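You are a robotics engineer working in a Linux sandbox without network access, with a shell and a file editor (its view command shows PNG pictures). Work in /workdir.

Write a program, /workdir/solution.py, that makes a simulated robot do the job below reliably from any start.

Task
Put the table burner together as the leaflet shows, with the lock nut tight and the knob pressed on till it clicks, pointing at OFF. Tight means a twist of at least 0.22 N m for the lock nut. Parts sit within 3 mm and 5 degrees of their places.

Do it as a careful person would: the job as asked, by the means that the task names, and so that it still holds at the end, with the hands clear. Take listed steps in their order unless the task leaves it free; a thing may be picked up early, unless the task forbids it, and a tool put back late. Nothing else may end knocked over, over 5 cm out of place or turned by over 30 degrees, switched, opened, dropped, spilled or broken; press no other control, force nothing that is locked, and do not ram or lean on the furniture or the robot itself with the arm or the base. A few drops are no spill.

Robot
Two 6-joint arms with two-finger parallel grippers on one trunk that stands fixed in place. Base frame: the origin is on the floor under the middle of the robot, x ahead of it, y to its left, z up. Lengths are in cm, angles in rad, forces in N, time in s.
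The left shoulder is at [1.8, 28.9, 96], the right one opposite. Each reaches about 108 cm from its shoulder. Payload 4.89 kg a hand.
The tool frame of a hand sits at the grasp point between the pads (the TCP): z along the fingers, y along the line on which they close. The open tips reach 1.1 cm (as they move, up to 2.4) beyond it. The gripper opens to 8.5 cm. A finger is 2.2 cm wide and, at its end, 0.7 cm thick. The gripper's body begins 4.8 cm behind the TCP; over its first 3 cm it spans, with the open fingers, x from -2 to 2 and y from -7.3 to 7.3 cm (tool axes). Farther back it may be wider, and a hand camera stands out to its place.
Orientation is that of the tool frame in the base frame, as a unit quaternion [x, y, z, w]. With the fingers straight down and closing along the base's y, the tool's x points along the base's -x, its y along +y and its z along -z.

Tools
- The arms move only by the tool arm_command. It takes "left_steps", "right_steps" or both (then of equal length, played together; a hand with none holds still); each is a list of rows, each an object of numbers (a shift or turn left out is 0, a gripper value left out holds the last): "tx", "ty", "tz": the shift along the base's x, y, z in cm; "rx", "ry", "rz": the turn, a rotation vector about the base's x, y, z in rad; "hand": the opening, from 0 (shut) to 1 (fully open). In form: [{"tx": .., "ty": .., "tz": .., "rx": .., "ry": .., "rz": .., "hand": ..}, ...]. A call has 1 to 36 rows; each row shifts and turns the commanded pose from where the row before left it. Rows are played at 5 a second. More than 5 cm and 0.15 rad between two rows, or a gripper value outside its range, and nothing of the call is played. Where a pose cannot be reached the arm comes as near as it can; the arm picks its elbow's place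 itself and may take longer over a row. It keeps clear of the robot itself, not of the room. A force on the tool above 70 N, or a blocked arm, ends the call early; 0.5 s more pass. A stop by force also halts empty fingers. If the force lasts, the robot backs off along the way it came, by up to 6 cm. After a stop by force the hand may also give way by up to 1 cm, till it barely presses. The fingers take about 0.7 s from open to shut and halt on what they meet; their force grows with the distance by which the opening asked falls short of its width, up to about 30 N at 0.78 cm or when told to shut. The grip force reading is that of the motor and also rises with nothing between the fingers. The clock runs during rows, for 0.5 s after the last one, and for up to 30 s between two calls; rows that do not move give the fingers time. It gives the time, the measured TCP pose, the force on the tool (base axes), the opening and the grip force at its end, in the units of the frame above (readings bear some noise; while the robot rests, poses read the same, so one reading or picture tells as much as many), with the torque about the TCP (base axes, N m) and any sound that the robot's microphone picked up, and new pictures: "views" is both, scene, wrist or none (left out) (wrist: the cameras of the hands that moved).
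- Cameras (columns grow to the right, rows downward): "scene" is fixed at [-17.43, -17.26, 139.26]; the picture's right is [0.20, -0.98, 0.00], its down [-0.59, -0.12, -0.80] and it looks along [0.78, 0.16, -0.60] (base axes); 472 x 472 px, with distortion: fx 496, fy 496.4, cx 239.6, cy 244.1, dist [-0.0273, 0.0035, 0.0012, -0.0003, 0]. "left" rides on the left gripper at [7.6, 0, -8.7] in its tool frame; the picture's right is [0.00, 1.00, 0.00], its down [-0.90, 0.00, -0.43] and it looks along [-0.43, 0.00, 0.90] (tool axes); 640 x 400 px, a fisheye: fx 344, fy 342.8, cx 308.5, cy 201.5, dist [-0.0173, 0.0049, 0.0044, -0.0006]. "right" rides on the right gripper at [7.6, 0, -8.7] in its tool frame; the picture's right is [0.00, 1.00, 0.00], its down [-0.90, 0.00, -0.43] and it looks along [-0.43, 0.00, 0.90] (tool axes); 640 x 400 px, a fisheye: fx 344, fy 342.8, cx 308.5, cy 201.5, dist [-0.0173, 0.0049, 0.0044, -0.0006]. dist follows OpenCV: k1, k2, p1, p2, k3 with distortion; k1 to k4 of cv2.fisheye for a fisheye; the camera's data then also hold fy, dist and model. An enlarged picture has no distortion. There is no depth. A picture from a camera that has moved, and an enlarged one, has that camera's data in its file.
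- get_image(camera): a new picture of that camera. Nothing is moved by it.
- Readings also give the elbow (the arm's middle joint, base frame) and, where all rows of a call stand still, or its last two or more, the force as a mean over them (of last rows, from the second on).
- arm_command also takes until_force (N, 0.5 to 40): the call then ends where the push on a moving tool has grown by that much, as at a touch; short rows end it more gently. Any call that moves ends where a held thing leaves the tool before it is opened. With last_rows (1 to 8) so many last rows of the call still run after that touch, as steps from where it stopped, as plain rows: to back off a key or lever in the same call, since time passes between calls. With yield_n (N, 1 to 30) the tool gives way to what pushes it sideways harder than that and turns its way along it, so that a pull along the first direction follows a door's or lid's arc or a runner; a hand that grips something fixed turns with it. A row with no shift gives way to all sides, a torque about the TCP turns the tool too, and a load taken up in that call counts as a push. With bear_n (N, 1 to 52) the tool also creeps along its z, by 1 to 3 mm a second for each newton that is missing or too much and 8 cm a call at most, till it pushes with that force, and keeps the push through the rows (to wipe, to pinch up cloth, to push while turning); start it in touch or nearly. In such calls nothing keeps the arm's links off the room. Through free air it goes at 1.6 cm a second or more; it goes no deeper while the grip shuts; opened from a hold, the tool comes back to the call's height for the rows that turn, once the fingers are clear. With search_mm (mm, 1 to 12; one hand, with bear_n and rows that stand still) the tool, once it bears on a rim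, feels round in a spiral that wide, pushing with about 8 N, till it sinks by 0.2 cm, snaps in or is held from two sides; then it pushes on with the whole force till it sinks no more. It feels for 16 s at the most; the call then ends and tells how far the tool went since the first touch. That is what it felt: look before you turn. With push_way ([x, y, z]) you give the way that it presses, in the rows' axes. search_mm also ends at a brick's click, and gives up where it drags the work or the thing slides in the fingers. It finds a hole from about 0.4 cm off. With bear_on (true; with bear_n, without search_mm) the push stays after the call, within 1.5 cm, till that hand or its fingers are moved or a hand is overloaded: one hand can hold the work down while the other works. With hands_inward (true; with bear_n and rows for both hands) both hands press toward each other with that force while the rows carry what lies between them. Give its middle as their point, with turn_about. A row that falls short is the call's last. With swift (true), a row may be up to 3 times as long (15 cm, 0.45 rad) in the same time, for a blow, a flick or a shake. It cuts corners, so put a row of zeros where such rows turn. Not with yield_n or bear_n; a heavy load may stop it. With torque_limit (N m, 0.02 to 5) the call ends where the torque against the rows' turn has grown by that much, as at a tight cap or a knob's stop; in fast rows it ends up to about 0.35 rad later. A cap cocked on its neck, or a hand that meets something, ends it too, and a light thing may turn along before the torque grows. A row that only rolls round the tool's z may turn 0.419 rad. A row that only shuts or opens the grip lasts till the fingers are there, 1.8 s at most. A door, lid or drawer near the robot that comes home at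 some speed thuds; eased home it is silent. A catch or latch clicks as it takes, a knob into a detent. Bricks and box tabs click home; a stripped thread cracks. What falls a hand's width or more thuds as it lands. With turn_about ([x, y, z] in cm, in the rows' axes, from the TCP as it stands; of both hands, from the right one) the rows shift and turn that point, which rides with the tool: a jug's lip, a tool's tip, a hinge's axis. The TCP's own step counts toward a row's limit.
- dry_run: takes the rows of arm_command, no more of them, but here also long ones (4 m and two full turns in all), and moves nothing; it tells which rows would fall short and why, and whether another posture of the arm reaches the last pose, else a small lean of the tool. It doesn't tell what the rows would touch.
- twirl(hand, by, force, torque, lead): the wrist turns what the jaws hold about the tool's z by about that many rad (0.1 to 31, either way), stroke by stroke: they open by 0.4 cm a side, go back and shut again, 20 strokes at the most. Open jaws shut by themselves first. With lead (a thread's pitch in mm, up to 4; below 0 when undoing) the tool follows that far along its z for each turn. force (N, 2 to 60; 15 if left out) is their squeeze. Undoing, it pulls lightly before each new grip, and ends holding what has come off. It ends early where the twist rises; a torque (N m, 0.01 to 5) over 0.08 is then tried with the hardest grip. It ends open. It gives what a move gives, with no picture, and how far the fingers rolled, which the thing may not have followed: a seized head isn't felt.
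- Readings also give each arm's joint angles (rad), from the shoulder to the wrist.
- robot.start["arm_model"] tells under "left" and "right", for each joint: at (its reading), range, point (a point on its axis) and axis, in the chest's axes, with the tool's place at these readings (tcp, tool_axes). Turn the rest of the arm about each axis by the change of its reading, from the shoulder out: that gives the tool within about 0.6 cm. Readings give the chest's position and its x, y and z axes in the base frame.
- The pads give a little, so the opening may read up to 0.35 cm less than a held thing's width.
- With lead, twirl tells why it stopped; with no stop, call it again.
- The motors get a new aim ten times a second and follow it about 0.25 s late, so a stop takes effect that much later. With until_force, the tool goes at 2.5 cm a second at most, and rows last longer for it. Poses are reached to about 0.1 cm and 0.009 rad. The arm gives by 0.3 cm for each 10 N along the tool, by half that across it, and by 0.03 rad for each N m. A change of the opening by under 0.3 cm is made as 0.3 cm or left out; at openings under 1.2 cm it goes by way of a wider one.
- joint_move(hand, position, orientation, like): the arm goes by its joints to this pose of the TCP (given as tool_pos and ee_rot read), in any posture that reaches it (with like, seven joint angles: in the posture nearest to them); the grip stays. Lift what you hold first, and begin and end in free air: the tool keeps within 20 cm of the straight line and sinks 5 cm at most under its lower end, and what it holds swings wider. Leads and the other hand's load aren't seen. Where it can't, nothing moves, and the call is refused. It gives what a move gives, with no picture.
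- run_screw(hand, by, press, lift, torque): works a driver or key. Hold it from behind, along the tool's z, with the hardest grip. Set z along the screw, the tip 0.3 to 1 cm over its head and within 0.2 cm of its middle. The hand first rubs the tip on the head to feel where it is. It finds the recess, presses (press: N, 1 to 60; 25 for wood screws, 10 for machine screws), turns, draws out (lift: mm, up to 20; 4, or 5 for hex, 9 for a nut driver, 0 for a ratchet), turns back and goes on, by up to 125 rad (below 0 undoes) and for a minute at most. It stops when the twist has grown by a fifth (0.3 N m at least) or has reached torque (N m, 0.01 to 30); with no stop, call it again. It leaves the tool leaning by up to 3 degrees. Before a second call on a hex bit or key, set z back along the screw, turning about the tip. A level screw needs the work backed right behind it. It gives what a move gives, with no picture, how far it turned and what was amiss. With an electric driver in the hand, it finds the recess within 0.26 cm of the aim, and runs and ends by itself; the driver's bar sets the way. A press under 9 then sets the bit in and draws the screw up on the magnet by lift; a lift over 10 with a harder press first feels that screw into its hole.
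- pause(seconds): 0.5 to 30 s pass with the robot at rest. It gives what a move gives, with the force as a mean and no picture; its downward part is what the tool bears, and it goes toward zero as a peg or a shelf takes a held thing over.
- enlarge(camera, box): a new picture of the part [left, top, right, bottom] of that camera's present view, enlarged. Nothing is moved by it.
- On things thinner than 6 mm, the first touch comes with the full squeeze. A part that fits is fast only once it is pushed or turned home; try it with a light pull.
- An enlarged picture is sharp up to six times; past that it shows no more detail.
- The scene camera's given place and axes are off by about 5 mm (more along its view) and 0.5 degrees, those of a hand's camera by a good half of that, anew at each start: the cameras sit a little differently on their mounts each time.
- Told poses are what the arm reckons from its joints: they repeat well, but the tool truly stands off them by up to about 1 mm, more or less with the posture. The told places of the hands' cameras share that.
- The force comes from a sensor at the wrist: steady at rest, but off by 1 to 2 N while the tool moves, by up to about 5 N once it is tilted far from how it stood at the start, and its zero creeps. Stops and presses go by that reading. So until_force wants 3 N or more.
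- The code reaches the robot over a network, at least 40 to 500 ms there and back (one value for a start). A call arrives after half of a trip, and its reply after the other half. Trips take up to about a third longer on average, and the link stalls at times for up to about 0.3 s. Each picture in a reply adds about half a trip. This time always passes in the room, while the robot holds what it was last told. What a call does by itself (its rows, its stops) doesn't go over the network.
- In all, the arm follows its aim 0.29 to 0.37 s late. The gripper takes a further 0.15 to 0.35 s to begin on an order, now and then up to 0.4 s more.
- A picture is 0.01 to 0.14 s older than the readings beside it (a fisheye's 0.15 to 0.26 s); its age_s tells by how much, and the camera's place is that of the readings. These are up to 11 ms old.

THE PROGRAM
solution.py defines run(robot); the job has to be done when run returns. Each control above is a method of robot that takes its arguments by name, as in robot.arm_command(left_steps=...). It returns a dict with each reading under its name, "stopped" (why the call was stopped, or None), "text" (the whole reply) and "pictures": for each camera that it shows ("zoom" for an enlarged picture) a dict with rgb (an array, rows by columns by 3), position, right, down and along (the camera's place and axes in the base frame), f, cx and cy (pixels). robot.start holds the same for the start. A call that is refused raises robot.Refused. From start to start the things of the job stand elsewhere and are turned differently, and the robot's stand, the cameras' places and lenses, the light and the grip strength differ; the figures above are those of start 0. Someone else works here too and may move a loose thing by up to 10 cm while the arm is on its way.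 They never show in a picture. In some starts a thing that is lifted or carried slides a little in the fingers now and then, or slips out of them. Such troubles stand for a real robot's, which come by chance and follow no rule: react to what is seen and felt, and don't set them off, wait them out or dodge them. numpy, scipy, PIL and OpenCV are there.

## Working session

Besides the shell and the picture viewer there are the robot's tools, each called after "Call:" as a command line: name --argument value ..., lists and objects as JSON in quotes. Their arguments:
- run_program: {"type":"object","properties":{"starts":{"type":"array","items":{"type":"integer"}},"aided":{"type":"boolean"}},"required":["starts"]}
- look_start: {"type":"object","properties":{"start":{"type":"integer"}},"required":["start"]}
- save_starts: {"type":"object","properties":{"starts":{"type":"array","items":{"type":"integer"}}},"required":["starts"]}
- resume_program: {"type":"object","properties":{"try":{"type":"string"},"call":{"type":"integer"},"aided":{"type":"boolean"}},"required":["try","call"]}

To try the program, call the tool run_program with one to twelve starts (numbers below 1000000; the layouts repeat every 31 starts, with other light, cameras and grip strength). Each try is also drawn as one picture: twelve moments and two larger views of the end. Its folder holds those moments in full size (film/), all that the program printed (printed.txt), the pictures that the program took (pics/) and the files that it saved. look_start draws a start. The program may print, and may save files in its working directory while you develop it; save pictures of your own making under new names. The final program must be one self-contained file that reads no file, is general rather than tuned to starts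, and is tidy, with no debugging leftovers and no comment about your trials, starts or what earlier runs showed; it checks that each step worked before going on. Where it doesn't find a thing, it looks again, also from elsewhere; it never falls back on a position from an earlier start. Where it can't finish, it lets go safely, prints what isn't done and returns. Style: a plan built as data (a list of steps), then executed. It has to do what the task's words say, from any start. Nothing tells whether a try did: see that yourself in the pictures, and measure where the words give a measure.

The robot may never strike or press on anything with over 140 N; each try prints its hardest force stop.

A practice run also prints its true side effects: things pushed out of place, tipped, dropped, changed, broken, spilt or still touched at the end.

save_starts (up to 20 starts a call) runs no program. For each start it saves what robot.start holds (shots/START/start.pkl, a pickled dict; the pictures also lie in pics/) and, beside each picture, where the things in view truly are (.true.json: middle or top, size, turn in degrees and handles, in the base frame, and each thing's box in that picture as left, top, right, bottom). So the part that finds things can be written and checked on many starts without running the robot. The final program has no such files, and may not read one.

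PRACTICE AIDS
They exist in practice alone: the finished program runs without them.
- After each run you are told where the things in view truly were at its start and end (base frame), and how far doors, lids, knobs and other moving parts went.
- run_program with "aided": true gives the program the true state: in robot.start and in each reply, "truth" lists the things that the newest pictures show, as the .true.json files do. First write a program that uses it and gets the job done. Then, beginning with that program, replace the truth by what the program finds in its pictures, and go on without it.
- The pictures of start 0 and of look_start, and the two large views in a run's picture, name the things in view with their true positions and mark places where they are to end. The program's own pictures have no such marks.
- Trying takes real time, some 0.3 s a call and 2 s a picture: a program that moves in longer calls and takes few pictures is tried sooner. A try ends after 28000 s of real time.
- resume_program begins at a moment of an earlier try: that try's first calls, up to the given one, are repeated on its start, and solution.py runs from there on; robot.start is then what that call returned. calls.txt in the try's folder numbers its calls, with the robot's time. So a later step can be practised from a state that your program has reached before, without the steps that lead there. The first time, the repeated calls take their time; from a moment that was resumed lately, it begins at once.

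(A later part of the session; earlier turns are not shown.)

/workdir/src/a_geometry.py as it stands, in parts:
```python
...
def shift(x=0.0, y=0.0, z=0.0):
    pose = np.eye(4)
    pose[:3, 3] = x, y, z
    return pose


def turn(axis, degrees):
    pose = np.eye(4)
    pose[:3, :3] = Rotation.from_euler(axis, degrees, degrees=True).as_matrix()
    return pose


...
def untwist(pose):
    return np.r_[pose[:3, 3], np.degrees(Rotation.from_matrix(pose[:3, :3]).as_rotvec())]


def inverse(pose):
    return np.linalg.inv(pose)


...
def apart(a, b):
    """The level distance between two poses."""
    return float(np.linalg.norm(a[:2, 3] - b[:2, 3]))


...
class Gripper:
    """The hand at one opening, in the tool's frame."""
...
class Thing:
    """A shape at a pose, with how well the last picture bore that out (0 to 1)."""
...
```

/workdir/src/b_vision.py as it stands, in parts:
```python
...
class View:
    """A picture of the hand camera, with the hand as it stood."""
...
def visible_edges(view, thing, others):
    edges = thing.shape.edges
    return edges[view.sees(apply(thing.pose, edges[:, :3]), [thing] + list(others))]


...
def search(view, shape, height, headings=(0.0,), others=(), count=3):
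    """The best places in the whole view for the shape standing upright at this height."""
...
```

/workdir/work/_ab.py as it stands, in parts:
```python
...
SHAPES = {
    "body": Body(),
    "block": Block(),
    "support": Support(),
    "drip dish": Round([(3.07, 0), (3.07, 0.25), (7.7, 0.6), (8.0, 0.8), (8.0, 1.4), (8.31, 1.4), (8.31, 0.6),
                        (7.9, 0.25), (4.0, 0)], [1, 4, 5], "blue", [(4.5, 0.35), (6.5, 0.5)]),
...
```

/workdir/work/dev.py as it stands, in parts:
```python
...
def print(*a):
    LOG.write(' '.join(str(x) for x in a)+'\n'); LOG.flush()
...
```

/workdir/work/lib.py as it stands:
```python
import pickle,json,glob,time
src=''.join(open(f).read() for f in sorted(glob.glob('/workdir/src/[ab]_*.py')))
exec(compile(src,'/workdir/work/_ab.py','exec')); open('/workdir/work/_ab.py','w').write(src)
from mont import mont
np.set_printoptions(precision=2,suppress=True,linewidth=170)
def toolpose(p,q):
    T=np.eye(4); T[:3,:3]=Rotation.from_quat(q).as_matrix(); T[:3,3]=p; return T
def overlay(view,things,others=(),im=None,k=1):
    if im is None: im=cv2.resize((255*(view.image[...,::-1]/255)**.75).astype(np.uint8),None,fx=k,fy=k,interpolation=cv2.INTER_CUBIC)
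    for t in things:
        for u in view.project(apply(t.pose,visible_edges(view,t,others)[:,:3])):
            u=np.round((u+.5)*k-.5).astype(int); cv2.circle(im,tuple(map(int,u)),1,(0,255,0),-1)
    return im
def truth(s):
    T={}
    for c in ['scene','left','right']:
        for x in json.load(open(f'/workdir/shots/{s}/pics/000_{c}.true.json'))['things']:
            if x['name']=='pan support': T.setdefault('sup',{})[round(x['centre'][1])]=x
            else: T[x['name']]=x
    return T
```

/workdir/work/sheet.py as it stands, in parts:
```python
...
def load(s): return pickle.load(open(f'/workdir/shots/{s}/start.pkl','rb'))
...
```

```bash
cd /workdir && cat work/mont.py work/e3.py work/e4.py; ls runs/006_start22 runs/007_start22 runs/008_start22 shots/0 shots/0/pics; cat shots/0/pics/000_right.true.json | head -c 2500; cat start0/pics/000_right.json
```

```text
import sys,cv2,numpy as np
# usage: mont.py cols size files...
def mont(ims,cols,size,out='/workdir/work/a.png',names=None):
    T=[]
    for i,im in enumerate(ims):
        s=size/im.shape[1]
        im=cv2.resize(im,None,fx=s,fy=s,interpolation=cv2.INTER_AREA if s<1 else cv2.INTER_CUBIC)[:, :size].copy()
        if names: cv2.putText(im,names[i],(4,16),0,0.5,(0,255,255),1)
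        T.append(im)
    rows=[]
    for i in range(0,len(T),cols):
        r=T[i:i+cols]; H=max(t.shape[0] for t in r)
        r=[np.pad(t,((0,H-t.shape[0]),(0,size-t.shape[1]),(0,0))) for t in r]
        while len(r)<cols: r.append(r[0]*0)
        rows.append(np.hstack(r))
    cv2.imwrite(out,np.vstack(rows))
if __name__=='__main__':
    f=sys.argv[3:]
    mont([cv2.imread(x) for x in f],int(sys.argv[1]),int(sys.argv[2]),names=[x.split('/')[-1][:-4] for x in f])
def run(robot):
    d=D(robot); d.park(); T=d.T
    d.go([55,-10,110],DOWN); d.pic('over')
    d.go([40,10,118],Rz(-90)@Ry(-64.5)@DOWN,h='left')
    G={'lock nut':(0,3.1,.25),'gas knob':(0,3.0,.7),'small flame crown':(0,3.8,.8),'small enamel disc':(0,4.2,.6),
       'burner base':(5.15,.5,.9),'drip dish':(8.15,.35,.7),'large flame crown':(4.5,2.2,1.0),'enamel ring':(4.25,2.9,.9),'sup':(0,1.2,5.2)}
    for n,(off,w,zt) in G.items():
        nm=n.replace(' ','_'); R=DOWN
        if n=='sup':
            t=T['sup'][min(T['sup'])]; c=np.array(t['centre']); R0=Rz(t['yaw']-180); R=R0@Ry(-30)@DOWN
            g=c+R0@[-2.0,0,2.6]-R@[0,0,1.2]
        else:
            c=np.array(T[n]['centre']); g=np.array([c[0],c[1]-off,74+zt+tip(w)])
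        p,_=d.pose(); d.go([p[0],p[1],98]); d.go([g[0],g[1],98],R,hand=(w+1.4)/8.53); d.go(g+[0,0,4]); still(d); zoomat(d,nm+'_pre',c,8)
        d.go(g,step=1); print(n,'down',st(d))
        still(d,1,hand=0); still(d); print(n,'shut',st(d))
        d.go(g+[0,0,3],step=1); d.go([g[0],g[1],98]); still(d); print(n,'up',st(d))
        p,_=d.pose(); cc=c-g+p; d.pic(nm+'_hf'); zoomat(d,nm+'_h',cc,max(off*1.5,3.5))
        Rs=Rz(90) if off or n=='sup' else np.eye(3)
        for k,z in enumerate([114.9,124]):
            X=np.array([40,-6,z]); d.go(X-Rs@(c-g),Rs@R); still(d); zoomat(d,f'{nm}_s{k}',X,max(off*1.45,3) if n!='sup' else 6,'left')
        print(n,st(d))
        if n in('enamel ring','sup'):
            p,_=d.pose(); X=np.array([40,-6,112]);d.go(X,Rz(90)@DOWN);  still(d); zoomat(d,f'{nm}_f',X+[0,0,3],8,'left')
        d.go([g[0],g[1],100],R); d.go(g+[0,0,3]); r=d.go(g+[0,0,.05],step=.5,until_force=6); print(n,'back',st(d)); still(d,1,hand=(w+1.4)/8.53); d.go(g+[0,0,6])
    d.save()
def run(robot):
    d=D(robot); d.park(); T=d.T
    d.go([55,-10,110],DOWN); d.pic('over')
    # stem of start 22 as probe
    for depth in [0.3,0.55,0.75,1.0,1.4,1.9,2.5]:
        d.go([56.98,-3.75-5.0,83.6-depth+tip(2.1)+(4 if depth==0.3 else 0)],DOWN,hand=2.1/8.53); d.go([56.98,-3.75-4.6,83.6-depth+tip(2.1)]); still(d)
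        r=d.note(robot.arm_command(right_steps=[{'ty':0.15}]*20,until_force=4)); r=d.note(robot.arm_command(right_steps=[{'ty':0.05},{'ty':0},{'ty':0}]))
        print(depth,st(d),'thick',-3.75-0.68-r['right_tool_pos'][1]-r['right_width']/2)
        d.go(d.pose()[0]+[0,-1.5,0])
    d.go([57,-10,100])
    X=np.array(T['sup'][min(T['sup'])]['centre'])
    for k,(yw,pt) in enumerate([(90,-45),(60,-35)]):
        d.aim(X,24,yw,pt); still(d); zoomat(d,f'sup{k}',X,6)
    d.go([57,-10,100],DOWN)
    X=np.array([56.98,-3.75,82.2]); d.aim(X+[0,0,2],20,90,-40); still(d); zoomat(d,f'stem',X,3)
    d.save()
runs/006_start22:
calls.txt
film
film.png
over.png
pics
printed.txt
shots.pkl
solution.py
v00.png
v01.png
v02.png
v03.png
v04.png
v05.png
v06.png
v07.png
v08.png
v09.png
v10.png
v11.png
v12.png
v13.png
v14.png
v15.png
v16.png
v17.png
v18.png

runs/007_start22:
burner_base_h.png
burner_base_hf.png
burner_base_pre.png
burner_base_s0.png
burner_base_s1.png
calls.txt
drip_dish_h.png
drip_dish_hf.png
drip_dish_pre.png
drip_dish_s0.png
drip_dish_s1.png
enamel_ring_f.png
enamel_ring_h.png
enamel_ring_hf.png
enamel_ring_pre.png
enamel_ring_s0.png
enamel_ring_s1.png
film
film.png
gas_knob_h.png
gas_knob_hf.png
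gas_knob_pre.png
gas_knob_s0.png
gas_knob_s1.png
large_flame_crown_h.png
large_flame_crown_hf.png
large_flame_crown_pre.png
large_flame_crown_s0.png
large_flame_crown_s1.png
lock_nut_h.png
lock_nut_hf.png
lock_nut_pre.png
lock_nut_s0.png
lock_nut_s1.png
log.txt
over.png
pics
printed.txt
shots.pkl
small_enamel_disc_h.png
small_enamel_disc_hf.png
small_enamel_disc_pre.png
small_enamel_disc_s0.png
small_enamel_disc_s1.png
small_flame_crown_h.png
small_flame_crown_hf.png
small_flame_crown_pre.png
small_flame_crown_s0.png
small_flame_crown_s1.png
solution.py
sup_f.png
sup_h.png
sup_hf.png
sup_pre.png
sup_s0.png
sup_s1.png

runs/008_start22:
calls.txt
film
film.png
log.txt
over.png
pics
printed.txt
shots.pkl
solution.py
stem.png
sup0.png
sup1.png

shots/0:
pics
start.pkl

shots/0/pics:
000_left.json
000_left.png
000_left.true.json
000_right.json
000_right.png
000_right.true.json
000_scene.json
000_scene.png
000_scene.true.json
{"time_s": 0.0, "things": [{"name": "burner body", "centre": [55.9, -10.0, 78.8], "size": [23.0, 29.5, 9.6], "yaw": 3.0, "tilt": 0, "foot_top_z": [74.0, 83.6], "box": [427, -58, 666, 179]}, {"name": "pan support", "centre": [90.3, -3.2, 78.1], "size": [6.8, 1.2, 7.4], "yaw": 179.0, "tilt": 2, "foot_top_z": [74.3, 82.0], "box": [532, 267, 564, 323]}, {"name": "pan support", "centre": [90.5, 1.2, 78.1], "size": [6.8, 1.2, 7.4], "yaw": 179.0, "tilt": 2, "foot_top_z": [74.3, 82.0], "box": [550, 264, 581, 319]}, {"name": "pan support", "centre": [90.6, 5.6, 78.1], "size": [6.8, 1.2, 7.4], "yaw": 179.0, "tilt": 2, "foot_top_z": [74.3, 82.0], "box": [566, 263, 597, 317]}, {"name": "pan support", "centre": [90.7, 10.0, 78.1], "size": [6.8, 1.2, 7.4], "yaw": 179.0, "tilt": 2, "foot_top_z": [74.3, 82.0], "box": [581, 261, 612, 314]}, {"name": "drip dish", "centre":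 [31.6, 1.5, 74.7], "size": [16.6, 16.6, 1.4], "yaw": 6.0, "tilt": 0, "foot_top_z": [74.0, 75.4], "box": [529, -143, 666, 16]}, {"name": "burner base", "centre": [31.0, -15.2, 75.0], "size": [10.8, 10.8, 2.0], "yaw": 6.0, "tilt": 0, "foot_top_z": [74.0, 76.0], "box": [459, -162, 586, -46]}, {"name": "small flame crown", "centre": [72.0, -21.0, 75.0], "size": [3.8, 3.8, 2.0], "yaw": 0.0, "tilt": 0, "foot_top_z": [74.0, 76.0], "box": [456, 167, 486, 199]}, {"name": "small enamel disc", "centre": [80.4, -21.8, 74.7], "size": [4.2, 4.2, 1.5], "yaw": 9.0, "tilt": 0, "foot_top_z": [74.0, 75.5], "box": [439, 223, 469, 252]}, {"name": "large flame crown", "centre": [75.5, 6.5, 75.0], "size": [11.2, 11.2, 2.1], "yaw": -1.0, "tilt": 0, "foot_top_z": [74.0, 76.1], "box": [573, 172, 621, 239]}, {"name": "enamel ring", "centre": [77.0, -8.8, 74.7], "size": [11.4, 11.4, 1.5], "yaw": -4.0, "tilt": 0, "foot_top_z": [74.0, 75.5], "box": [499, 178, 560, 250]}, {"name": "lock nut", "centre": [40.4, -11.8, 74.6], "size": [3.2, 3.2, 1.2], "yaw": 0.0, "tilt": 0, "foot_top_z": [74.0, 75.2], "box": [526, -58, 562, -21]}, {"name": "gas knob", "centre": [40.2, -19.8, 75.1], "size": [3.4, 3.2, 2.3], "yaw": 0.0, "tilt": 0, "foot_top_z": [74.0, 76.3], "box": [472, -77, 518, -35]}, {"name": "leaflet", "centre": [63.0, 26.5, 87.3], "size": [42.0, 19.3, 26.5], "yaw": -6.0, "tilt": 0, "foot_top_z": [74.0, 100.5], "box": [569, -26, 690, 320]}, {"name": "drying block", "centre": [89.1, 3.4, 75.2], "size": [6.0, 17.6, 2.4], "yaw": -1.0, "tilt": 0, "foot_top_z": [74.0, 76.4], "box": [517, 251, 601, 297]}]}{"position": [56.26, -42.33, 113.91], "right": [0.0003, 1.0, 0.002], "down": [0.9034, -0.0011, 0.4289], "along": [0.4289, 0.0018, -0.9034], "f": 344.0, "cx": 308.5, "cy": 201.5, "fy": 342.8, "dist": [-0.0173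, 0.0049, 0.0044, -0.0006], "model": "fisheye", "age_s": 0.197}
```

View /workdir/start0/pics/000_scene.png

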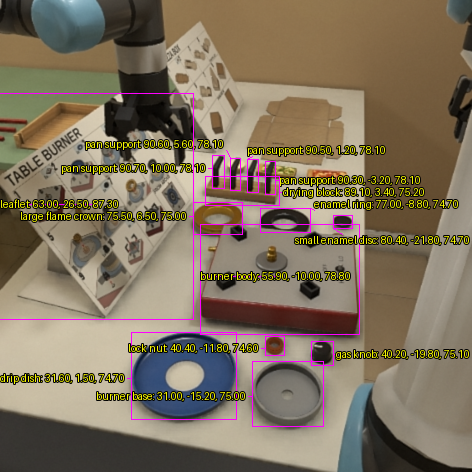

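View /workdir/start0/pics/000_left.png

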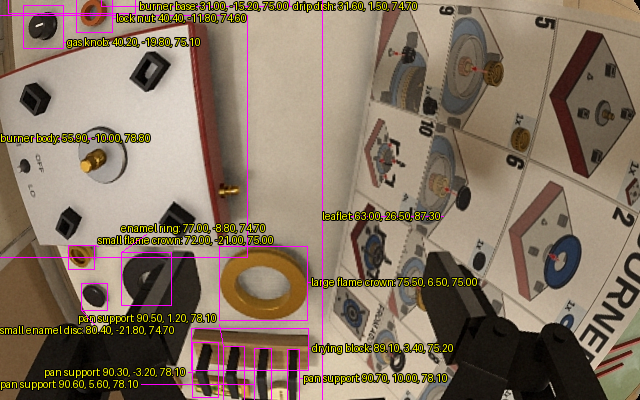

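```bash
cd /workdir/work && cat > t2.py <<'E'
from lib import *
import sys
N={'drip dish':'drip dish','burner base':'burner base','lock nut':'lock nut','small flame crown':'small flame crown','small enamel disc':'small enamel disc','large flame crown':'large flame crown','enamel ring':'enamel ring','gas knob':'gas knob'}
for s in map(int,sys.argv[1:]):
    st=pickle.load(open(f'/workdir/shots/{s}/start.pkl','rb')); T=truth(s)
    v=View(st['pictures']['left'],np.eye(4),Thing(Gripper(8.5),toolpose(st['left_tool_pos'],st['left_ee_rot'])))
    t0=time.time()
    b=search(v,SHAPES['body'],80,range(-20,21,5)); c=T['burner body']; P=shift(*c['centre'][:2],80)@turn('z',c['yaw'])@shift(0,1.25,0)
    print(s,'body',[(untwist(inverse(P)@t.pose)[[0,1,2,5]],round(t.match,2)) for t in b],round(time.time()-t0,1))
    for n in N:
        t0=time.time(); c=np.array(T[n]['centre']); tt=Thing(SHAPES[n],shift(*c[:2],74)); B=[Thing(SHAPES['body'],P)]
        vis=len(visible_edges(v,tt,B))/len(tt.shape.edges)
        f=search(v,SHAPES[n],74,others=B)
        print('  ',n,'vis',round(vis,2),[(round(apart(t.pose,tt.pose),1),round(t.match,2)) for t in f],round(time.time()-t0,1))
E
python3 t2.py 0 1 2 3
```

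```text
0 body [(array([-0.08,  0.08, -0.26, -0.25]), 0.93), (array([19.81, -6.74,  0.25, -2.86]), 0.29), (array([20.57, -6.78, -0.25, -9.98]), 0.18)] 0.9
   drip dish vis 0.0 [] 0.1
   burner base vis 0.0 [(49.4, 0.5), (47.4, 0.43), (48.7, 0.3)] 1.0
   lock nut vis 0.65 [(0.2, 0.97), (49.0, 0.63), (51.1, 0.55)] 0.2
   small flame crown vis 0.61 [(32.6, 0.69), (31.8, 0.67), (1.0, 0.56)] 0.1
   small enamel disc vis 0.1 [(61.9, 0.57), (0.8, 0.21), (31.5, 0.0)] 0.4
   large flame crown vis 0.73 [(0.1, 0.9), (1.9, 0.36), (2.1, 0.27)] 0.1
   enamel ring vis 0.12 [(37.5, 0.44), (0.4, 0.11), (25.5, 0.0)] 0.4
   gas knob vis 0.79 [(0.3, 0.87), (26.7, 0.0), (8.7, 0.0)] 0.6
1 body [(array([-0.07, -0.21,  0.1 , -0.23]), 0.82), (array([14.64,  0.41,  0.31,  4.3 ]), 0.4), (array([ 0.24, 14.41, -1.28, -0.97]), 0.35)] 1.1
   drip dish vis 0.0 [] 0.1
   burner base vis 0.0 [(69.9, 0.43), (55.6, 0.31), (55.3, 0.29)] 0.9
   lock nut vis 0.73 [(0.4, 0.95), (61.3, 0.0), (61.5, 0.0)] 0.1
   small flame crown vis 0.74 [(0.5, 0.79), (30.7, 0.74), (28.5, 0.57)] 0.2
   small enamel disc vis 0.4 [(0.3, 0.69), (39.1, 0.62), (31.6, 0.0)] 0.3
   large flame crown vis 0.73 [(0.3, 0.86), (24.0, 0.43), (1.6, 0.37)] 0.2
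   enamel ring vis 0.27 [(0.3, 0.5), (40.6, 0.26)] 0.4
   gas knob vis 0.79 [(0.3, 0.8), (47.2, 0.62), (50.1, 0.0)] 0.5
2 body [(array([ 0.11,  0.16, -0.29, -0.2 ]), 0.91), (array([26.05, -4.62, -0.08,  4.44]), 0.14), (array([ 25.95,  -3.42,   0.32, -17.86]), 0.08)] 1.1
   drip dish vis 0.25 [] 0.1
   burner base vis 0.0 [(51.6, 0.35), (46.9, 0.34), (58.3, 0.0)] 1.0
   lock nut vis 0.72 [(0.3, 0.96), (1.4, 0.7), (47.6, 0.0)] 0.1
   small flame crown vis 0.6 [(0.4, 0.81), (34.1, 0.81), (32.3, 0.8)] 0.2
   small enamel disc vis 0.55 [(0.7, 0.84), (29.7, 0.0), (24.9, 0.0)] 0.3
   large flame crown vis 0.47 [(0.1, 0.91), (24.9, 0.43), (1.8, 0.4)] 0.1
   enamel ring vis 0.37 [(0.4, 0.68), (28.6, 0.0), (17.6, 0.0)] 0.4
   gas knob vis 0.79 [(0.5, 0.85), (37.4, 0.58), (27.3, 0.0)] 0.6
3 body [(array([-0.01,  0.  , -0.27,  0.36]), 0.84), (array([ 14.53, -14.82,  -0.  ,  -1.94]), 0.39), (array([ -0.11, -15.17,  -1.53,  -2.93]), 0.3)] 1.1
   drip dish vis 0.04 [] 0.1
   burner base vis 0.04 [(49.7, 0.4), (50.3, 0.33), (45.6, 0.23)] 0.9
   lock nut vis 0.72 [(0.2, 0.94), (50.3, 0.55), (50.6, 0.55)] 0.1
   small flame crown vis 0.67 [(0.4, 0.88), (37.8, 0.59), (41.0, 0.54)] 0.2
   small enamel disc vis 0.42 [(0.8, 0.8), (33.7, 0.0), (8.3, 0.0)] 0.3
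   large flame crown vis 0.73 [(0.0, 0.87), (2.2, 0.34), (2.5, 0.28)] 0.1
   enamel ring vis 0.28 [(0.4, 0.5), (21.5, 0.4), (21.3, 0.0)] 0.4
   gas knob vis 0.38 [(0.4, 0.63), (32.1, 0.54), (9.2, 0.0)] 0.4
```

```bash
cd /workdir && cat runs/008_start22/log.txt; cat runs/007_start22/log.txt | head -80; head -30 runs/007_start22/calls.txt | cut -c1-220
```

```text
0.3 ([57.0, -5.38, 85.71], [-1.5, -1.7, 1.9], [0.0, 0.05, 0.01], 2.2, 0.2) thick -0.1499999999999999
0.55 ([56.99, -5.75, 85.43], [-0.4, -2.2, 0.2], [-0.04, 0.01, 0.0], 2.16, 0.1) thick 0.2400000000000002
0.75 ([57.0, -5.9, 85.28], [1.3, -2.3, 1.6], [-0.05, 0.01, -0.03], 2.2, 0.1) thick 0.37000000000000055
1.0 ([56.95, -6.69, 84.97], [-0.4, -2.2, -0.8], [-0.09, -0.04, 0.01], 2.09, 0.1) thick 1.2150000000000007
1.4 ([56.96, -6.85, 84.55], [-0.3, -2.4, -0.6], [-0.07, -0.03, -0.01], 2.05, 0.1) thick 1.395
1.9 ([56.94, -6.84, 84.08], [-0.3, -2.7, -0.1], [0.04, -0.03, 0.01], 2.09, 0.0) thick 1.3650000000000002
2.5 ([57.01, -7.03, 83.47], [-0.3, -2.2, -0.4], [-0.1, 0.0, 0.0], 2.09, 0.1) thick 1.5550000000000006
sup0 [223, 117, 394, 288] 1226.5 319.8 316.0
sup1 [223, 114, 395, 286] 1219.1 317.6 325.6
stem [259, 122, 357, 221] 2167.1 323.2 515.9
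lock_nut_pre [142, 46, 474, 378] 543.9 321.0 295.6
lock nut down ([40.94, -14.5, 76.52], [-0.3, 0.4, 0.1], [-0.07, -0.02, 0.0], 4.51, 0.0)
lock nut shut ([40.93, -14.51, 76.51], [-0.3, 0.3, -0.1], [-0.05, 0.0, 0.0], 3.19, 30.7)
lock nut up ([40.85, -14.48, 97.99], [-0.2, 0.0, -1.4], [-0.02, -0.01, -0.02], 3.17, 30.5)
lock_nut_h [216, 169, 400, 352] 1083.6 321.8 110.0
lock_nut_s0 [271, 164, 347, 240] 2387.5 316.1 316.1
lock_nut_s1 [272, 277, 344, 349] 2387.5 323.6 -499.4
lock nut ([39.97, -5.99, 125.98], [0.1, 0.3, -1.0], [-0.07, 0.03, -0.01], 3.17, 31.2)
lock nut back ([40.92, -14.45, 76.66], [-0.3, 0.2, -0.5], [-0.04, -0.02, 0.0], 3.17, 30.8)
gas_knob_pre [141, 47, 473, 380] 542.4 323.4 292.1
gas knob down ([39.28, -21.07, 76.99], [0.0, 0.3, 0.1], [-0.05, 0.02, 0.01], 4.49, 0.0)
gas knob shut ([39.27, -21.08, 76.98], [-0.1, 0.3, 0.2], [-0.04, 0.0, 0.01], 3.23, 30.9)
gas knob up ([39.24, -21.05, 98.02], [-0.1, 0.6, -1.1], [-0.09, 0.01, -0.01], 3.23, 30.4)
gas_knob_h [216, 169, 400, 353] 1082.7 321.5 108.2
gas_knob_s0 [271, 164, 347, 240] 2387.5 316.1 316.1
gas_knob_s1 [272, 277, 344, 349] 2387.5 323.6 -499.4
gas knob ([40.01, -6.01, 125.92], [-0.1, -0.3, -1.0], [0.02, 0.01, -0.02], 3.23, 30.4)
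gas knob back ([39.25, -21.09, 77.12], [-0.1, 0.2, 0.1], [-0.03, -0.01, 0.01], 3.23, 30.5)
small_flame_crown_pre [142, 45, 472, 376] 549.3 323.3 299.0
small flame crown down ([74.46, -22.34, 77.04], [-0.2, 0.1, 0.5], [-0.02, -0.02, 0.0], 5.17, 0.1)
small flame crown shut ([74.46, -22.34, 77.04], [-0.1, -0.2, 0.5], [-0.01, 0.0, 0.01], 3.81, 30.6)
small flame crown up ([74.52, -22.32, 98.0], [0.0, 0.3, -2.2], [-0.05, 0.02, -0.01], 3.81, 31.0)
small_flame_crown_h [217, 168, 399, 351] 1097.7 321.6 111.2
small_flame_crown_s0 [271, 164, 347, 240] 2387.5 316.1 316.1
small_flame_crown_s1 [272, 277, 344, 349] 2387.5 323.6 -499.4
small flame crown ([39.99, -6.01, 126.02], [-0.6, -0.1, -1.8], [-0.01, -0.05, 0.0], 3.81, 31.0)
small flame crown back ([74.52, -22.23, 77.07], [-0.1, 0.0, -1.5], [-0.01, 0.01, 0.01], 3.81, 30.9)
small_enamel_disc_pre [143, 45, 472, 375] 552.0 322.2 300.0
small enamel disc down ([80.29, -20.48, 76.79], [0.0, 0.3, -0.3], [-0.06, 0.02, 0.0], 5.63, 0.0)
small enamel disc shut ([80.29, -20.49, 76.8], [-0.1, 0.2, -0.2], [-0.04, 0.02, 0.0], 4.2, 30.7)
small enamel disc up ([80.34, -20.53, 97.98], [-0.2, -0.1, -1.8], [0.0, -0.01, -0.01], 4.2, 30.1)
small_enamel_disc_h [217, 167, 399, 349] 1100.2 321.8 116.3
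small_enamel_disc_s0 [271, 164, 347, 240] 2387.5 316.1 316.1
small_enamel_disc_s1 [272, 277, 344, 349] 2387.5 323.6 -499.4
small enamel disc ([39.98, -6.03, 126.14], [-0.5, 0.1, -1.3], [-0.04, -0.05, -0.01], 4.2, 30.9)
small enamel disc back ([80.26, -20.51, 76.95], [-0.6, 0.1, -1.0], [-0.03, -0.07, 0.02], 4.2, 31.0)
burner_base_pre [254, 53, 566, 365] 505.1 98.0 301.1
burner base down ([29.61, -22.44, 77.3], [-0.2, 0.3, 0.4], [-0.07, -0.02, 0.01], 1.85, 0.1)
burner base shut ([29.59, -22.46, 77.3], [-0.3, 0.1, -0.3], [-0.06, 0.02, -0.01], 0.55, 29.5)
burner base up ([29.56, -22.46, 97.99], [-0.5, 0.0, -3.1], [-0.12, -0.05, -0.01], 0.55, 30.0)
burner_base_h [249, 68, 621, 400] 356.1 70.6 246.9
burner_base_s0 [214, 107, 404, 297] 1091.9 318.1 317.9
burner_base_s1 [218, 223, 398, 400] 1041.1 321.7 -65.8
burner base ([45.16, -6.0, 126.28], [0.0, -0.2, -3.2], [0.01, -0.07, -0.01], 0.55, 29.8)
burner base back ([29.5, -22.43, 77.39], [-0.8, 0.2, -0.2], [-0.09, -0.09, 0.02], 0.55, 29.8)
drip_dish_pre [317, 61, 610, 354] 478.3 -11.9 304.2
drip dish down ([32.28, -5.67, 77.14], [-0.4, 0.2, -0.2], [-0.05, -0.04, 0.02], 1.87, 0.1)
drip dish shut ([32.29, -5.68, 77.14], [0.4, 0.5, -0.3], [-0.05, -0.1, 0.0], 0.29, 26.6)
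drip dish up ([32.32, -5.6, 97.99], [-0.4, 0.1, -2.6], [-0.18, -0.04, 0.01], 0.33, 26.5)
drip_dish_h [228, 0, 640, 400] 149.2 319.8 319.8
drip_dish_s0 [159, 52, 459, 352] 630.8 318.6 318.6
drip_dish_s1 [166, 170, 451, 400] 631.1 319.8 127.1
drip dish ([48.15, -5.97, 126.37], [-0.6, 0.3, -2.6], [-0.07, -0.19, 0.0], 0.33, 26.8)
STOP stopped in row 7 (right hand): the force on the tool changed by as much as was asked; the commanded pose now lies on the row's line, as far along as the tool got
drip dish back ([32.31, -5.61, 77.37], [-0.4, 0.0, -0.2], [0.0, -0.21, -0.01], 0.29, 26.6)
large_flame_crown_pre [240, 50, 554, 365] 512.9 125.8 305.0
large flame crown down ([78.32, 1.97, 77.33], [-0.8, 0.4, -0.3], [-0.08, -0.08, 0.0], 3.61, 0.2)
large flame crown shut ([78.32, 1.96, 77.33], [-1.4, -0.1, 2.1], [0.09, 0.04, 0.04], 2.11, 30.8)
large flame crown up ([78.28, 2.0, 98.08], [-0.2, 0.3, -4.7], [-0.24, -0.01, -0.01], 2.11, 30.7)
large_flame_crown_h [256, 89, 584, 400] 448.1 78.3 218.2
large_flame_crown_s0 [226, 119, 392, 285] 1266.6 317.8 317.8
large_flame_crown_s1 [230, 234, 387, 391] 1187.8 319.8 -113.2
large flame crown ([44.44, -6.03, 126.37], [-0.4, 0.4, -4.5], [-0.08, -0.2, 0.0], 2.11, 31.0)
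large flame crown back ([78.33, 1.99, 77.41], [-0.7, -0.1, -4.3], [-0.18, -0.07, 0.01], 2.11, 30.9)
enamel_ring_pre [236, 50, 549, 363] 522.4 133.9 307.4
enamel ring down ([77.56, -13.56, 77.25], [-0.9, 0.5, -0.4], [-0.1, -0.1, 0.0], 4.29, 0.1)
enamel ring shut ([77.55, -13.56, 77.24], [-1.3, 0.4, -0.3], [-0.11, -0.09, 0.01], 2.88, 30.8)
enamel ring up ([77.5, -13.58, 98.0], [-0.3, 0.1, -2.7], [-0.12, 0.0, -0.01], 2.88, 31.2)
enamel_ring_h [259, 97, 567, 400] 496.5 81.7 204.2
enamel_ring_s0 [231, 124, 387, 280] 1355.3 317.7 317.7
enamel_ring_s1 [234, 239, 382, 387] 1264.3 322.1 -139.1
enamel ring ([44.25, -6.03, 126.52], [-0.5, 0.5, -2.9], [-0.09, -0.12, 0.02], 2.88, 30.8)
enamel_ring_f [207, 101, 410, 305] 1008.8 319.8 314.9
enamel ring back ([77.5, -13.54, 77.52], [-0.8, -0.4, 1.9], [0.24, -0.05, 0.04], 2.84, 30.6)
sup_pre [153, 11, 465, 323] 574.4 318.6 400.6
sup down ([87.84, -17.77, 81.68], [-0.1, 0.6, -1.5], [-0.1, -0.11, -0.03], 2.6, 0.0)
sup shut ([87.84, -17.76, 81.68], [-0.1, 0.5, -1.6], [-0.08, -0.1, -0.02], 1.21, 31.1)
sup up ([87.88, -17.77, 97.95], [0.0, 1.0, -4.0], [-0.14, -0.14, -0.07], 1.21, 30.8)
sup_h [230, 158, 386, 314] 1332.5 321.9 174.6
sup_s0 [233, 126, 385, 278] 1392.1 317.6 317.6
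1 1.8 s arm_command
2 5.1 s arm_command
3 7.5 s arm_command
4 7.6 s get_image
5 11.4 s arm_command
6 13.0 s arm_command
7 14.7 s arm_command
8 16.5 s arm_command
9 17.7 s arm_command
10 17.9 s enlarge
11 19.9 s arm_command
12 22.2 s arm_command
13 23.4 s arm_command
14 25.1 s arm_command
15 26.9 s arm_command
16 28.2 s arm_command
17 28.3 s get_image
18 28.6 s enlarge
19 30.7 s arm_command
20 32.0 s arm_command
21 32.1 s enlarge
22 33.7 s arm_command
23 35.0 s arm_command
24 35.2 s enlarge
25 37.5 s arm_command
26 39.6 s arm_command
27 41.6 s arm_command
28 43.1 s arm_command
29 44.3 s arm_command
30 45.9 s arm_command
```

```bash
cd /workdir/runs/007_start22 && python3 ../../work/mont.py 3 560 large_flame_crown_s0.png enamel_ring_s0.png enamel_ring_f.png gas_knob_s0.png gas_knob_h.png sup_h.png
```

```text
(no output)
```

View /workdir/work/a.png

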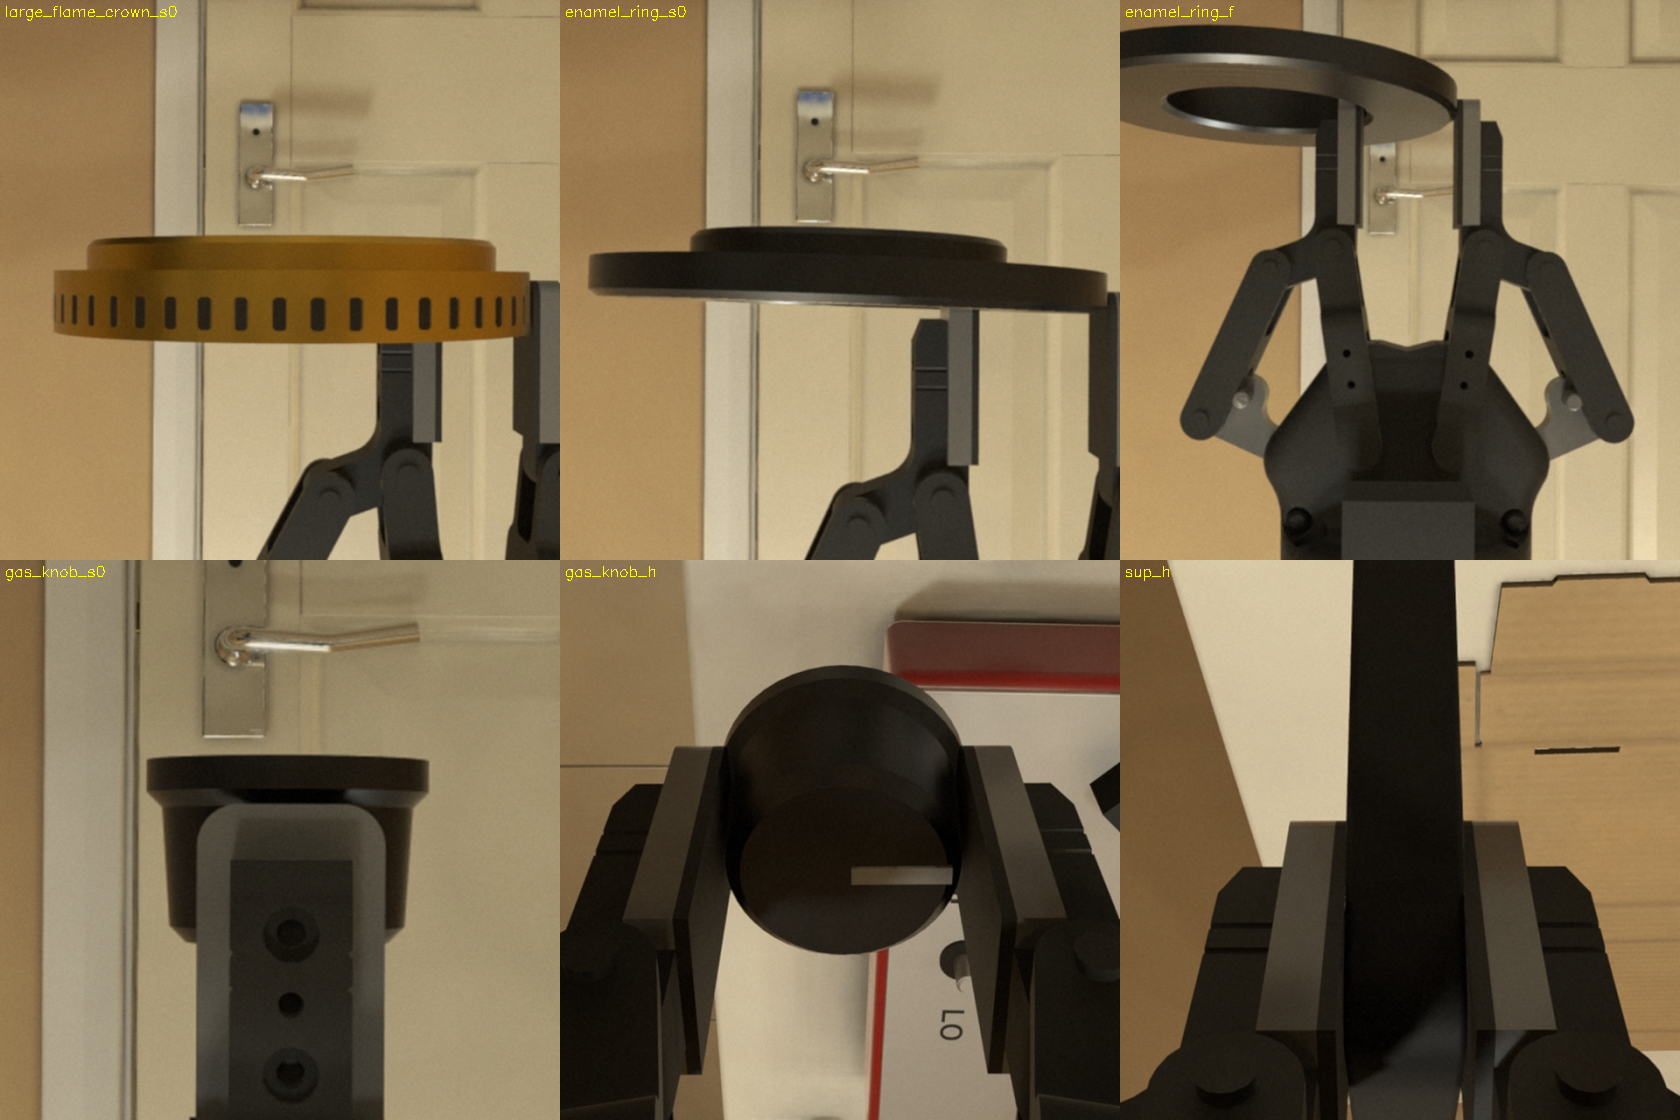

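```bash
cd /workdir && cat runs/003_start7/printed.txt | cut -c1-900 | head -60; grep -n "dry" -A3 runs/00*/solution.py | head -30; cat runs/006_start22/printed.txt | cut -c1-400 | head -60
```

```text
time_s: 1.8
left_tool_pos: [44.16, 14.43, 130.05]
left_ee_rot: [0.0, 1.0, -0.001, 0.002]
left_ft_force: [0.1, -0.3, -0.6]
left_wrist_torque: [0.05, 0.01, -0.02]
left_width: 8.51
left_gripper_force: 0.0
left_joint angles: [0.337, -0.021, 0.0, 1.18, 1.162, 1.571, 0.337]
left_elbow: [4.91, 41.61, 138.51]
right_tool_pos: [61.65, -37.99, 103.56]
right_ee_rot: [0.0, 1.0, -0.002, 0.0]
right_ft_force: [-0.1, 0.1, -0.4]
right_wrist_torque: [-0.02, -0.02, 0.0]
right_width: 8.51
right_gripper_force: 0.1
right_joint angles: [-0.169, 0.148, 0.0, 1.688, 1.838, 1.574, -0.169]
right_elbow: [12.32, -42.4, 137.98]
left joints allow a turn about the tool's z of: [3.316, -2.618]
chest position: [0.0, 0.01, 95.98]
chest axes: [[1.0, 0.0, -0.0001], [0.0, 1.0, 0.0], [0.0001, 0.0, 1.0]]
dict_keys(['stopped', 'text', 'time_s', 'left_tool_pos', 'left_ee_rot', 'left_ft_force', 'left_wrist_torque', 'left_width', 'left_gripper_force', 'left_joint angles', 'left_elbow', 'right_tool_pos', 'right_ee_rot', 'right_ft_force', 'right_wrist_torque', 'right_width', 'right_gripper_force', 'right_joint angles', 'right_elbow', "left joints allow a turn about the tool's z of", 'chest position', 'chest axes', 'truth', 'pictures'])
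L_all {'position': array([  3.78, -65.63, 138.63]), 'right': array([ 0.7103, -0.7039,  0.    ]), 'down': array([-0.4223, -0.4261, -0.8001]), 'along': array([ 0.5632,  0.5683, -0.5999]), 'f': 1099.5, 'cx': 491.4, 'cy': 419.0, 'age_s': 0.115, 'rgb': (472, 472, 3)}
L0 {'position': array([  3.78, -65.63, 138.63]), 'right': array([ 0.7103, -0.7039,  0.    ]), 'down': array([-0.4223, -0.4261, -0.8001]), 'along': array([ 0.5632,  0.5683, -0.5999]), 'f': 2283.0, 'cx': 1019.6, 'cy': 784.6, 'age_s': 0.079, 'rgb': (472, 472, 3)}
L1 {'position': array([  3.78, -65.63, 138.63]), 'right': array([ 0.7103, -0.7039,  0.    ]), 'down': array([-0.4223, -0.4261, -0.8001]), 'along': array([ 0.5632,  0.5683, -0.5999]), 'f': 2295.1, 'cx': 681.9, 'cy': 849.9, 'age_s': 0.079, 'rgb': (472, 472, 3)}
L2 {'position': array([  3.78, -65.63, 138.63]), 'right': array([ 0.7103, -0.7039,  0.    ]), 'down': array([-0.4223, -0.4261, -0.8001]), 'along': array([ 0.5632,  0.5683, -0.5999]), 'f': 2295.1, 'cx': 1022.2, 'cy': 403.2, 'age_s': 0.069, 'rgb': (472, 472, 3)}
L3 {'position': array([  3.78, -65.63, 138.63]), 'right': array([ 0.7103, -0.7039,  0.    ]), 'down': array([-0.4223, -0.4261, -0.8001]), 'along': array([ 0.5632,  0.5683, -0.5999]), 'f': 2310.7, 'cx': 641.1, 'cy': 531.9, 'age_s': 0.089, 'rgb': (472, 472, 3)}
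L4 {'position': array([  3.78, -65.63, 138.63]), 'right': array([ 0.7103, -0.7039,  0.    ]), 'down': array([-0.4223, -0.4261, -0.8001]), 'along': array([ 0.5632,  0.5683, -0.5999]), 'f': 2531.8, 'cx': 515.9, 'cy': 865.4, 'age_s': 0.109, 'rgb': (472, 472, 3)}
L5 {'position': array([  3.78, -65.63, 138.63]), 'right': array([ 0.7103, -0.7039,  0.    ]), 'down': array([-0.4223, -0.4261, -0.8001]), 'along': array([ 0.5632,  0.5683, -0.5999]), 'f': 2546.6, 'cx': 516.9, 'cy': 538.2, 'age_s': 0.109, 'rgb': (472, 472, 3)}
body {'position': array([  3.78, -65.63, 138.63]), 'right': array([ 0.7103, -0.7039,  0.    ]), 'down': array([-0.4223, -0.4261, -0.8001]), 'along': array([ 0.5632,  0.5683, -0.5999]), 'f': 1158.9, 'cx': 299.5, 'cy': 180.5, 'age_s': 0.109, 'rgb': (472, 472, 3)}
2.14 times; it has an f, cx and cy of its own
parts {'position': array([  3.78, -65.63, 138.63]), 'right': array([ 0.7103, -0.7039,  0.    ]), 'down': array([-0.4223, -0.4261, -0.8001]), 'along': array([ 0.5632,  0.5683, -0.5999]), 'f': 1272.2, 'cx': 93.3, 'cy': 328.3, 'age_s': 0.099, 'rgb': (472, 472, 3)}
parts2 {'position': array([  3.78, -65.63, 138.63]), 'right': array([ 0.7103, -0.7039,  0.    ]), 'down': array([-0.4223, -0.4261, -0.8001]), 'along': array([ 0.5632,  0.5683, -0.5999]), 'f': 1103.1, 'cx': 471.0, 'cy': 29.3, 'age_s': 0.099, 'rgb': (472, 472, 3)}
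v00 [145, 38, 470, 241] (640, 640, 3) 567.3 322.2 445.8 [ 0.4318  0.0039 -0.9019] 1.65 times; it has an f, cx and cy of its own
v01 [145, 39, 471, 243] (640, 640, 3) 566.0 321.0 442.6 [ 0.2179 -0.3679 -0.904 ] 1.65 times; it has an f, cx and cy of its own
v02 [144, 39, 470, 242] (640, 640, 3) 566.2 323.4 443.6 [-0.2145 -0.3734 -0.9025] 1.65 times; it has an f, cx and cy of its own
v03 [146, 37, 472, 241] (640, 640, 3) 564.7 318.7 446.4 [ 0.4329 -0.0016 -0.9015] 1.64 times; it has an f, cx and cy of its own
v04 [145, 38, 470, 241] (640, 640, 3) 567.3 322.2 445.8 [ 0.2178  0.3741 -0.9014] 1.65 times; it has an f, cx and cy of its own
v05 [145, 39, 471, 242] (640, 640, 3) 566.0 321.0 443.5 [-0.2133  0.3714 -0.9036] 1.65 times; it has an f, cx and cy of its own
v06 [146, 39, 471, 243] (640, 640, 3) 568.0 319.8 442.8 [ 0.4291 -0.0021 -0.9032] 1.65 times; it has an f, cx and cy of its own
v07 [146, 39, 471, 243] (640, 640, 3) 568.0 319.8 442.8 [ 0.4292 -0.0017 -0.9032] 1.65 times; it has an f, cx and cy of its own
v08 [152, 99, 459, 291] (640, 640, 3) 643.3 327.2 334.2 [ 0.4318  0.0056 -0.902 ] 1.87 times; it has an f, cx and cy of its own
v09 [220, 8, 545, 211] (640, 640, 3) 505.1 150.6 512.2 [ 0.4273 -0.0021 -0.9041] 1.47 times; it has an f, cx and cy of its own
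v10 [77, 39, 397, 239] (640, 640, 3) 541.8 484.2 454.8 [ 0.4377 -0.0012 -0.8991] 1.57 times; it has an f, cx and cy of its own
v11 [179, 40, 436, 201] (640, 640, 3) 745.7 322.6 522.4 [ 0.4306  0.0037 -0.9025] 2.17 times; it has an f, cx and cy of its own
v12 [114, 83, 500, 325] (640, 640, 3) 479.1 323.0 315.2 [ 0.4301  0.0026 -0.9028] 1.39 times; it has an f, cx and cy of its own
v13 [142, 97, 475, 305] (640, 640, 3) 583.7 319.8 320.9 [ 0.7695 -0.0049 -0.6386] 1.70 times; it has an f, cx and cy of its own
v14 [140, 94, 474, 303] (640, 640, 3) 580.4 323.2 326.0 [ 0.1021  0.0022 -0.9948] 1.69 times; it has an f, cx and cy of its own
v15 [141, 98, 474, 306] (640, 640, 3) 583.7 322.2 318.8 [ 0.0022  0.7693 -0.6388] 1.70 times; it has an f, cx and cy of its own
v16 [141, 95, 474, 303] (640, 640, 3) 582.8 322.2 325.0 [ 0.0008 -0.7192 -0.6948] 1.69 times; it has an f, cx and cy of its own
v17 [78, 0, 420, 186] (640, 640, 3) 480.2 454.0 530.0 [-0.6844 -0.2847 -0.6713] 1.40 times; it has an f, cx and cy of its own
v18 [114, 0, 442, 162] (640, 640, 3) 524.9 391.7 554.0 [-0.6881 -0.2757 -0.6713] 1.53 times; it has an f, cx and cy of its own
0 time_s: 75.8
left_tool_pos: [35.04, 49.96, 125.04]
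left_ee_rot: [0.0, 1.0, 0.0, 0.0]
left_ft_force: [0.0, -0.1, -0.3]
left_wrist_torque: [0.03, 0.01, -0.01]
left_width: 8.51
left_gripper_force: 0.0
left_joint angles: [-0.73, -0.466, 0.0, 1.635, 1.169, 1.571, -0.728]
left_elbow: [-7.81, 28.7, 134.0]
right_tool_pos: [48.98, -3.65, 82.39]
right_ee_rot: [0.001, 1.0, 0.002, -0.001]
right_ft_force: [-0.2, -0.1, 0.6]
right_wrist_torque: [-0.02, -0.01, 0.01]
right_width: 0.0
right_gripper_force: 24.6
right_joint angles: [0.492, 0.445, 0.0, 1.913, 2.358, 1.567, 0.494]
right_elbow: [21.8, -32.69, 134.42]
right joints allow a turn about the tool's z of: [2.443, -3.491]
chest position: [-0.01, 0.02, 95.98]
chest axes: [[1.0, 0.0, 0.0], [0.0, 1.0, 0.0], [0.0, 0.0, 1.0]]
stopped in row 13 (right hand): the force on the tool changed by as much as was asked; the commanded pose now lies on the row's line, as far along as the tool got
[48.98, -3.65, 82.39] [0.0, 0.0, -0.1]
[48.98, -3.65, 82.39] [-0.5, -0.5, 2.2]
[48.98, -3.65, 82.39] [-1.1, -0.6, 5.0]
[48.98, -3.65, 82.39] [-1.8, -1.1, 7.3]
0.25 time_s: 87.9
left_tool_pos: [35.05, 49.96, 125.04]
left_ee_rot: [0.0, 1.0, 0.0, 0.0]
left_ft_force: [0.8, -0.3, -0.2]
left_wrist_torque: [0.07, 0.12, 0.01]
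left_width: 8.51
left_gripper_force: 0.0
left_joint angles: [-0.73, -0.466, 0.0, 1.635, 1.169, 1.571, -0.728]
left_elbow: [-7.81, 28.7, 134.0]
right_tool_pos: [49.03, -3.61, 82.42]
right_ee_rot: [0.001, 1.0, 0.0, 0.002]
right_ft_force: [-0.3, 0.1, 0.8]
right_wrist_torque: [-0.04, 0.01, 0.0]
right_width: 2.09
right_gripper_force: 0.0
right_joint angles: [0.496, 0.445, 0.0, 1.913, 2.363, 1.574, 0.497]
```

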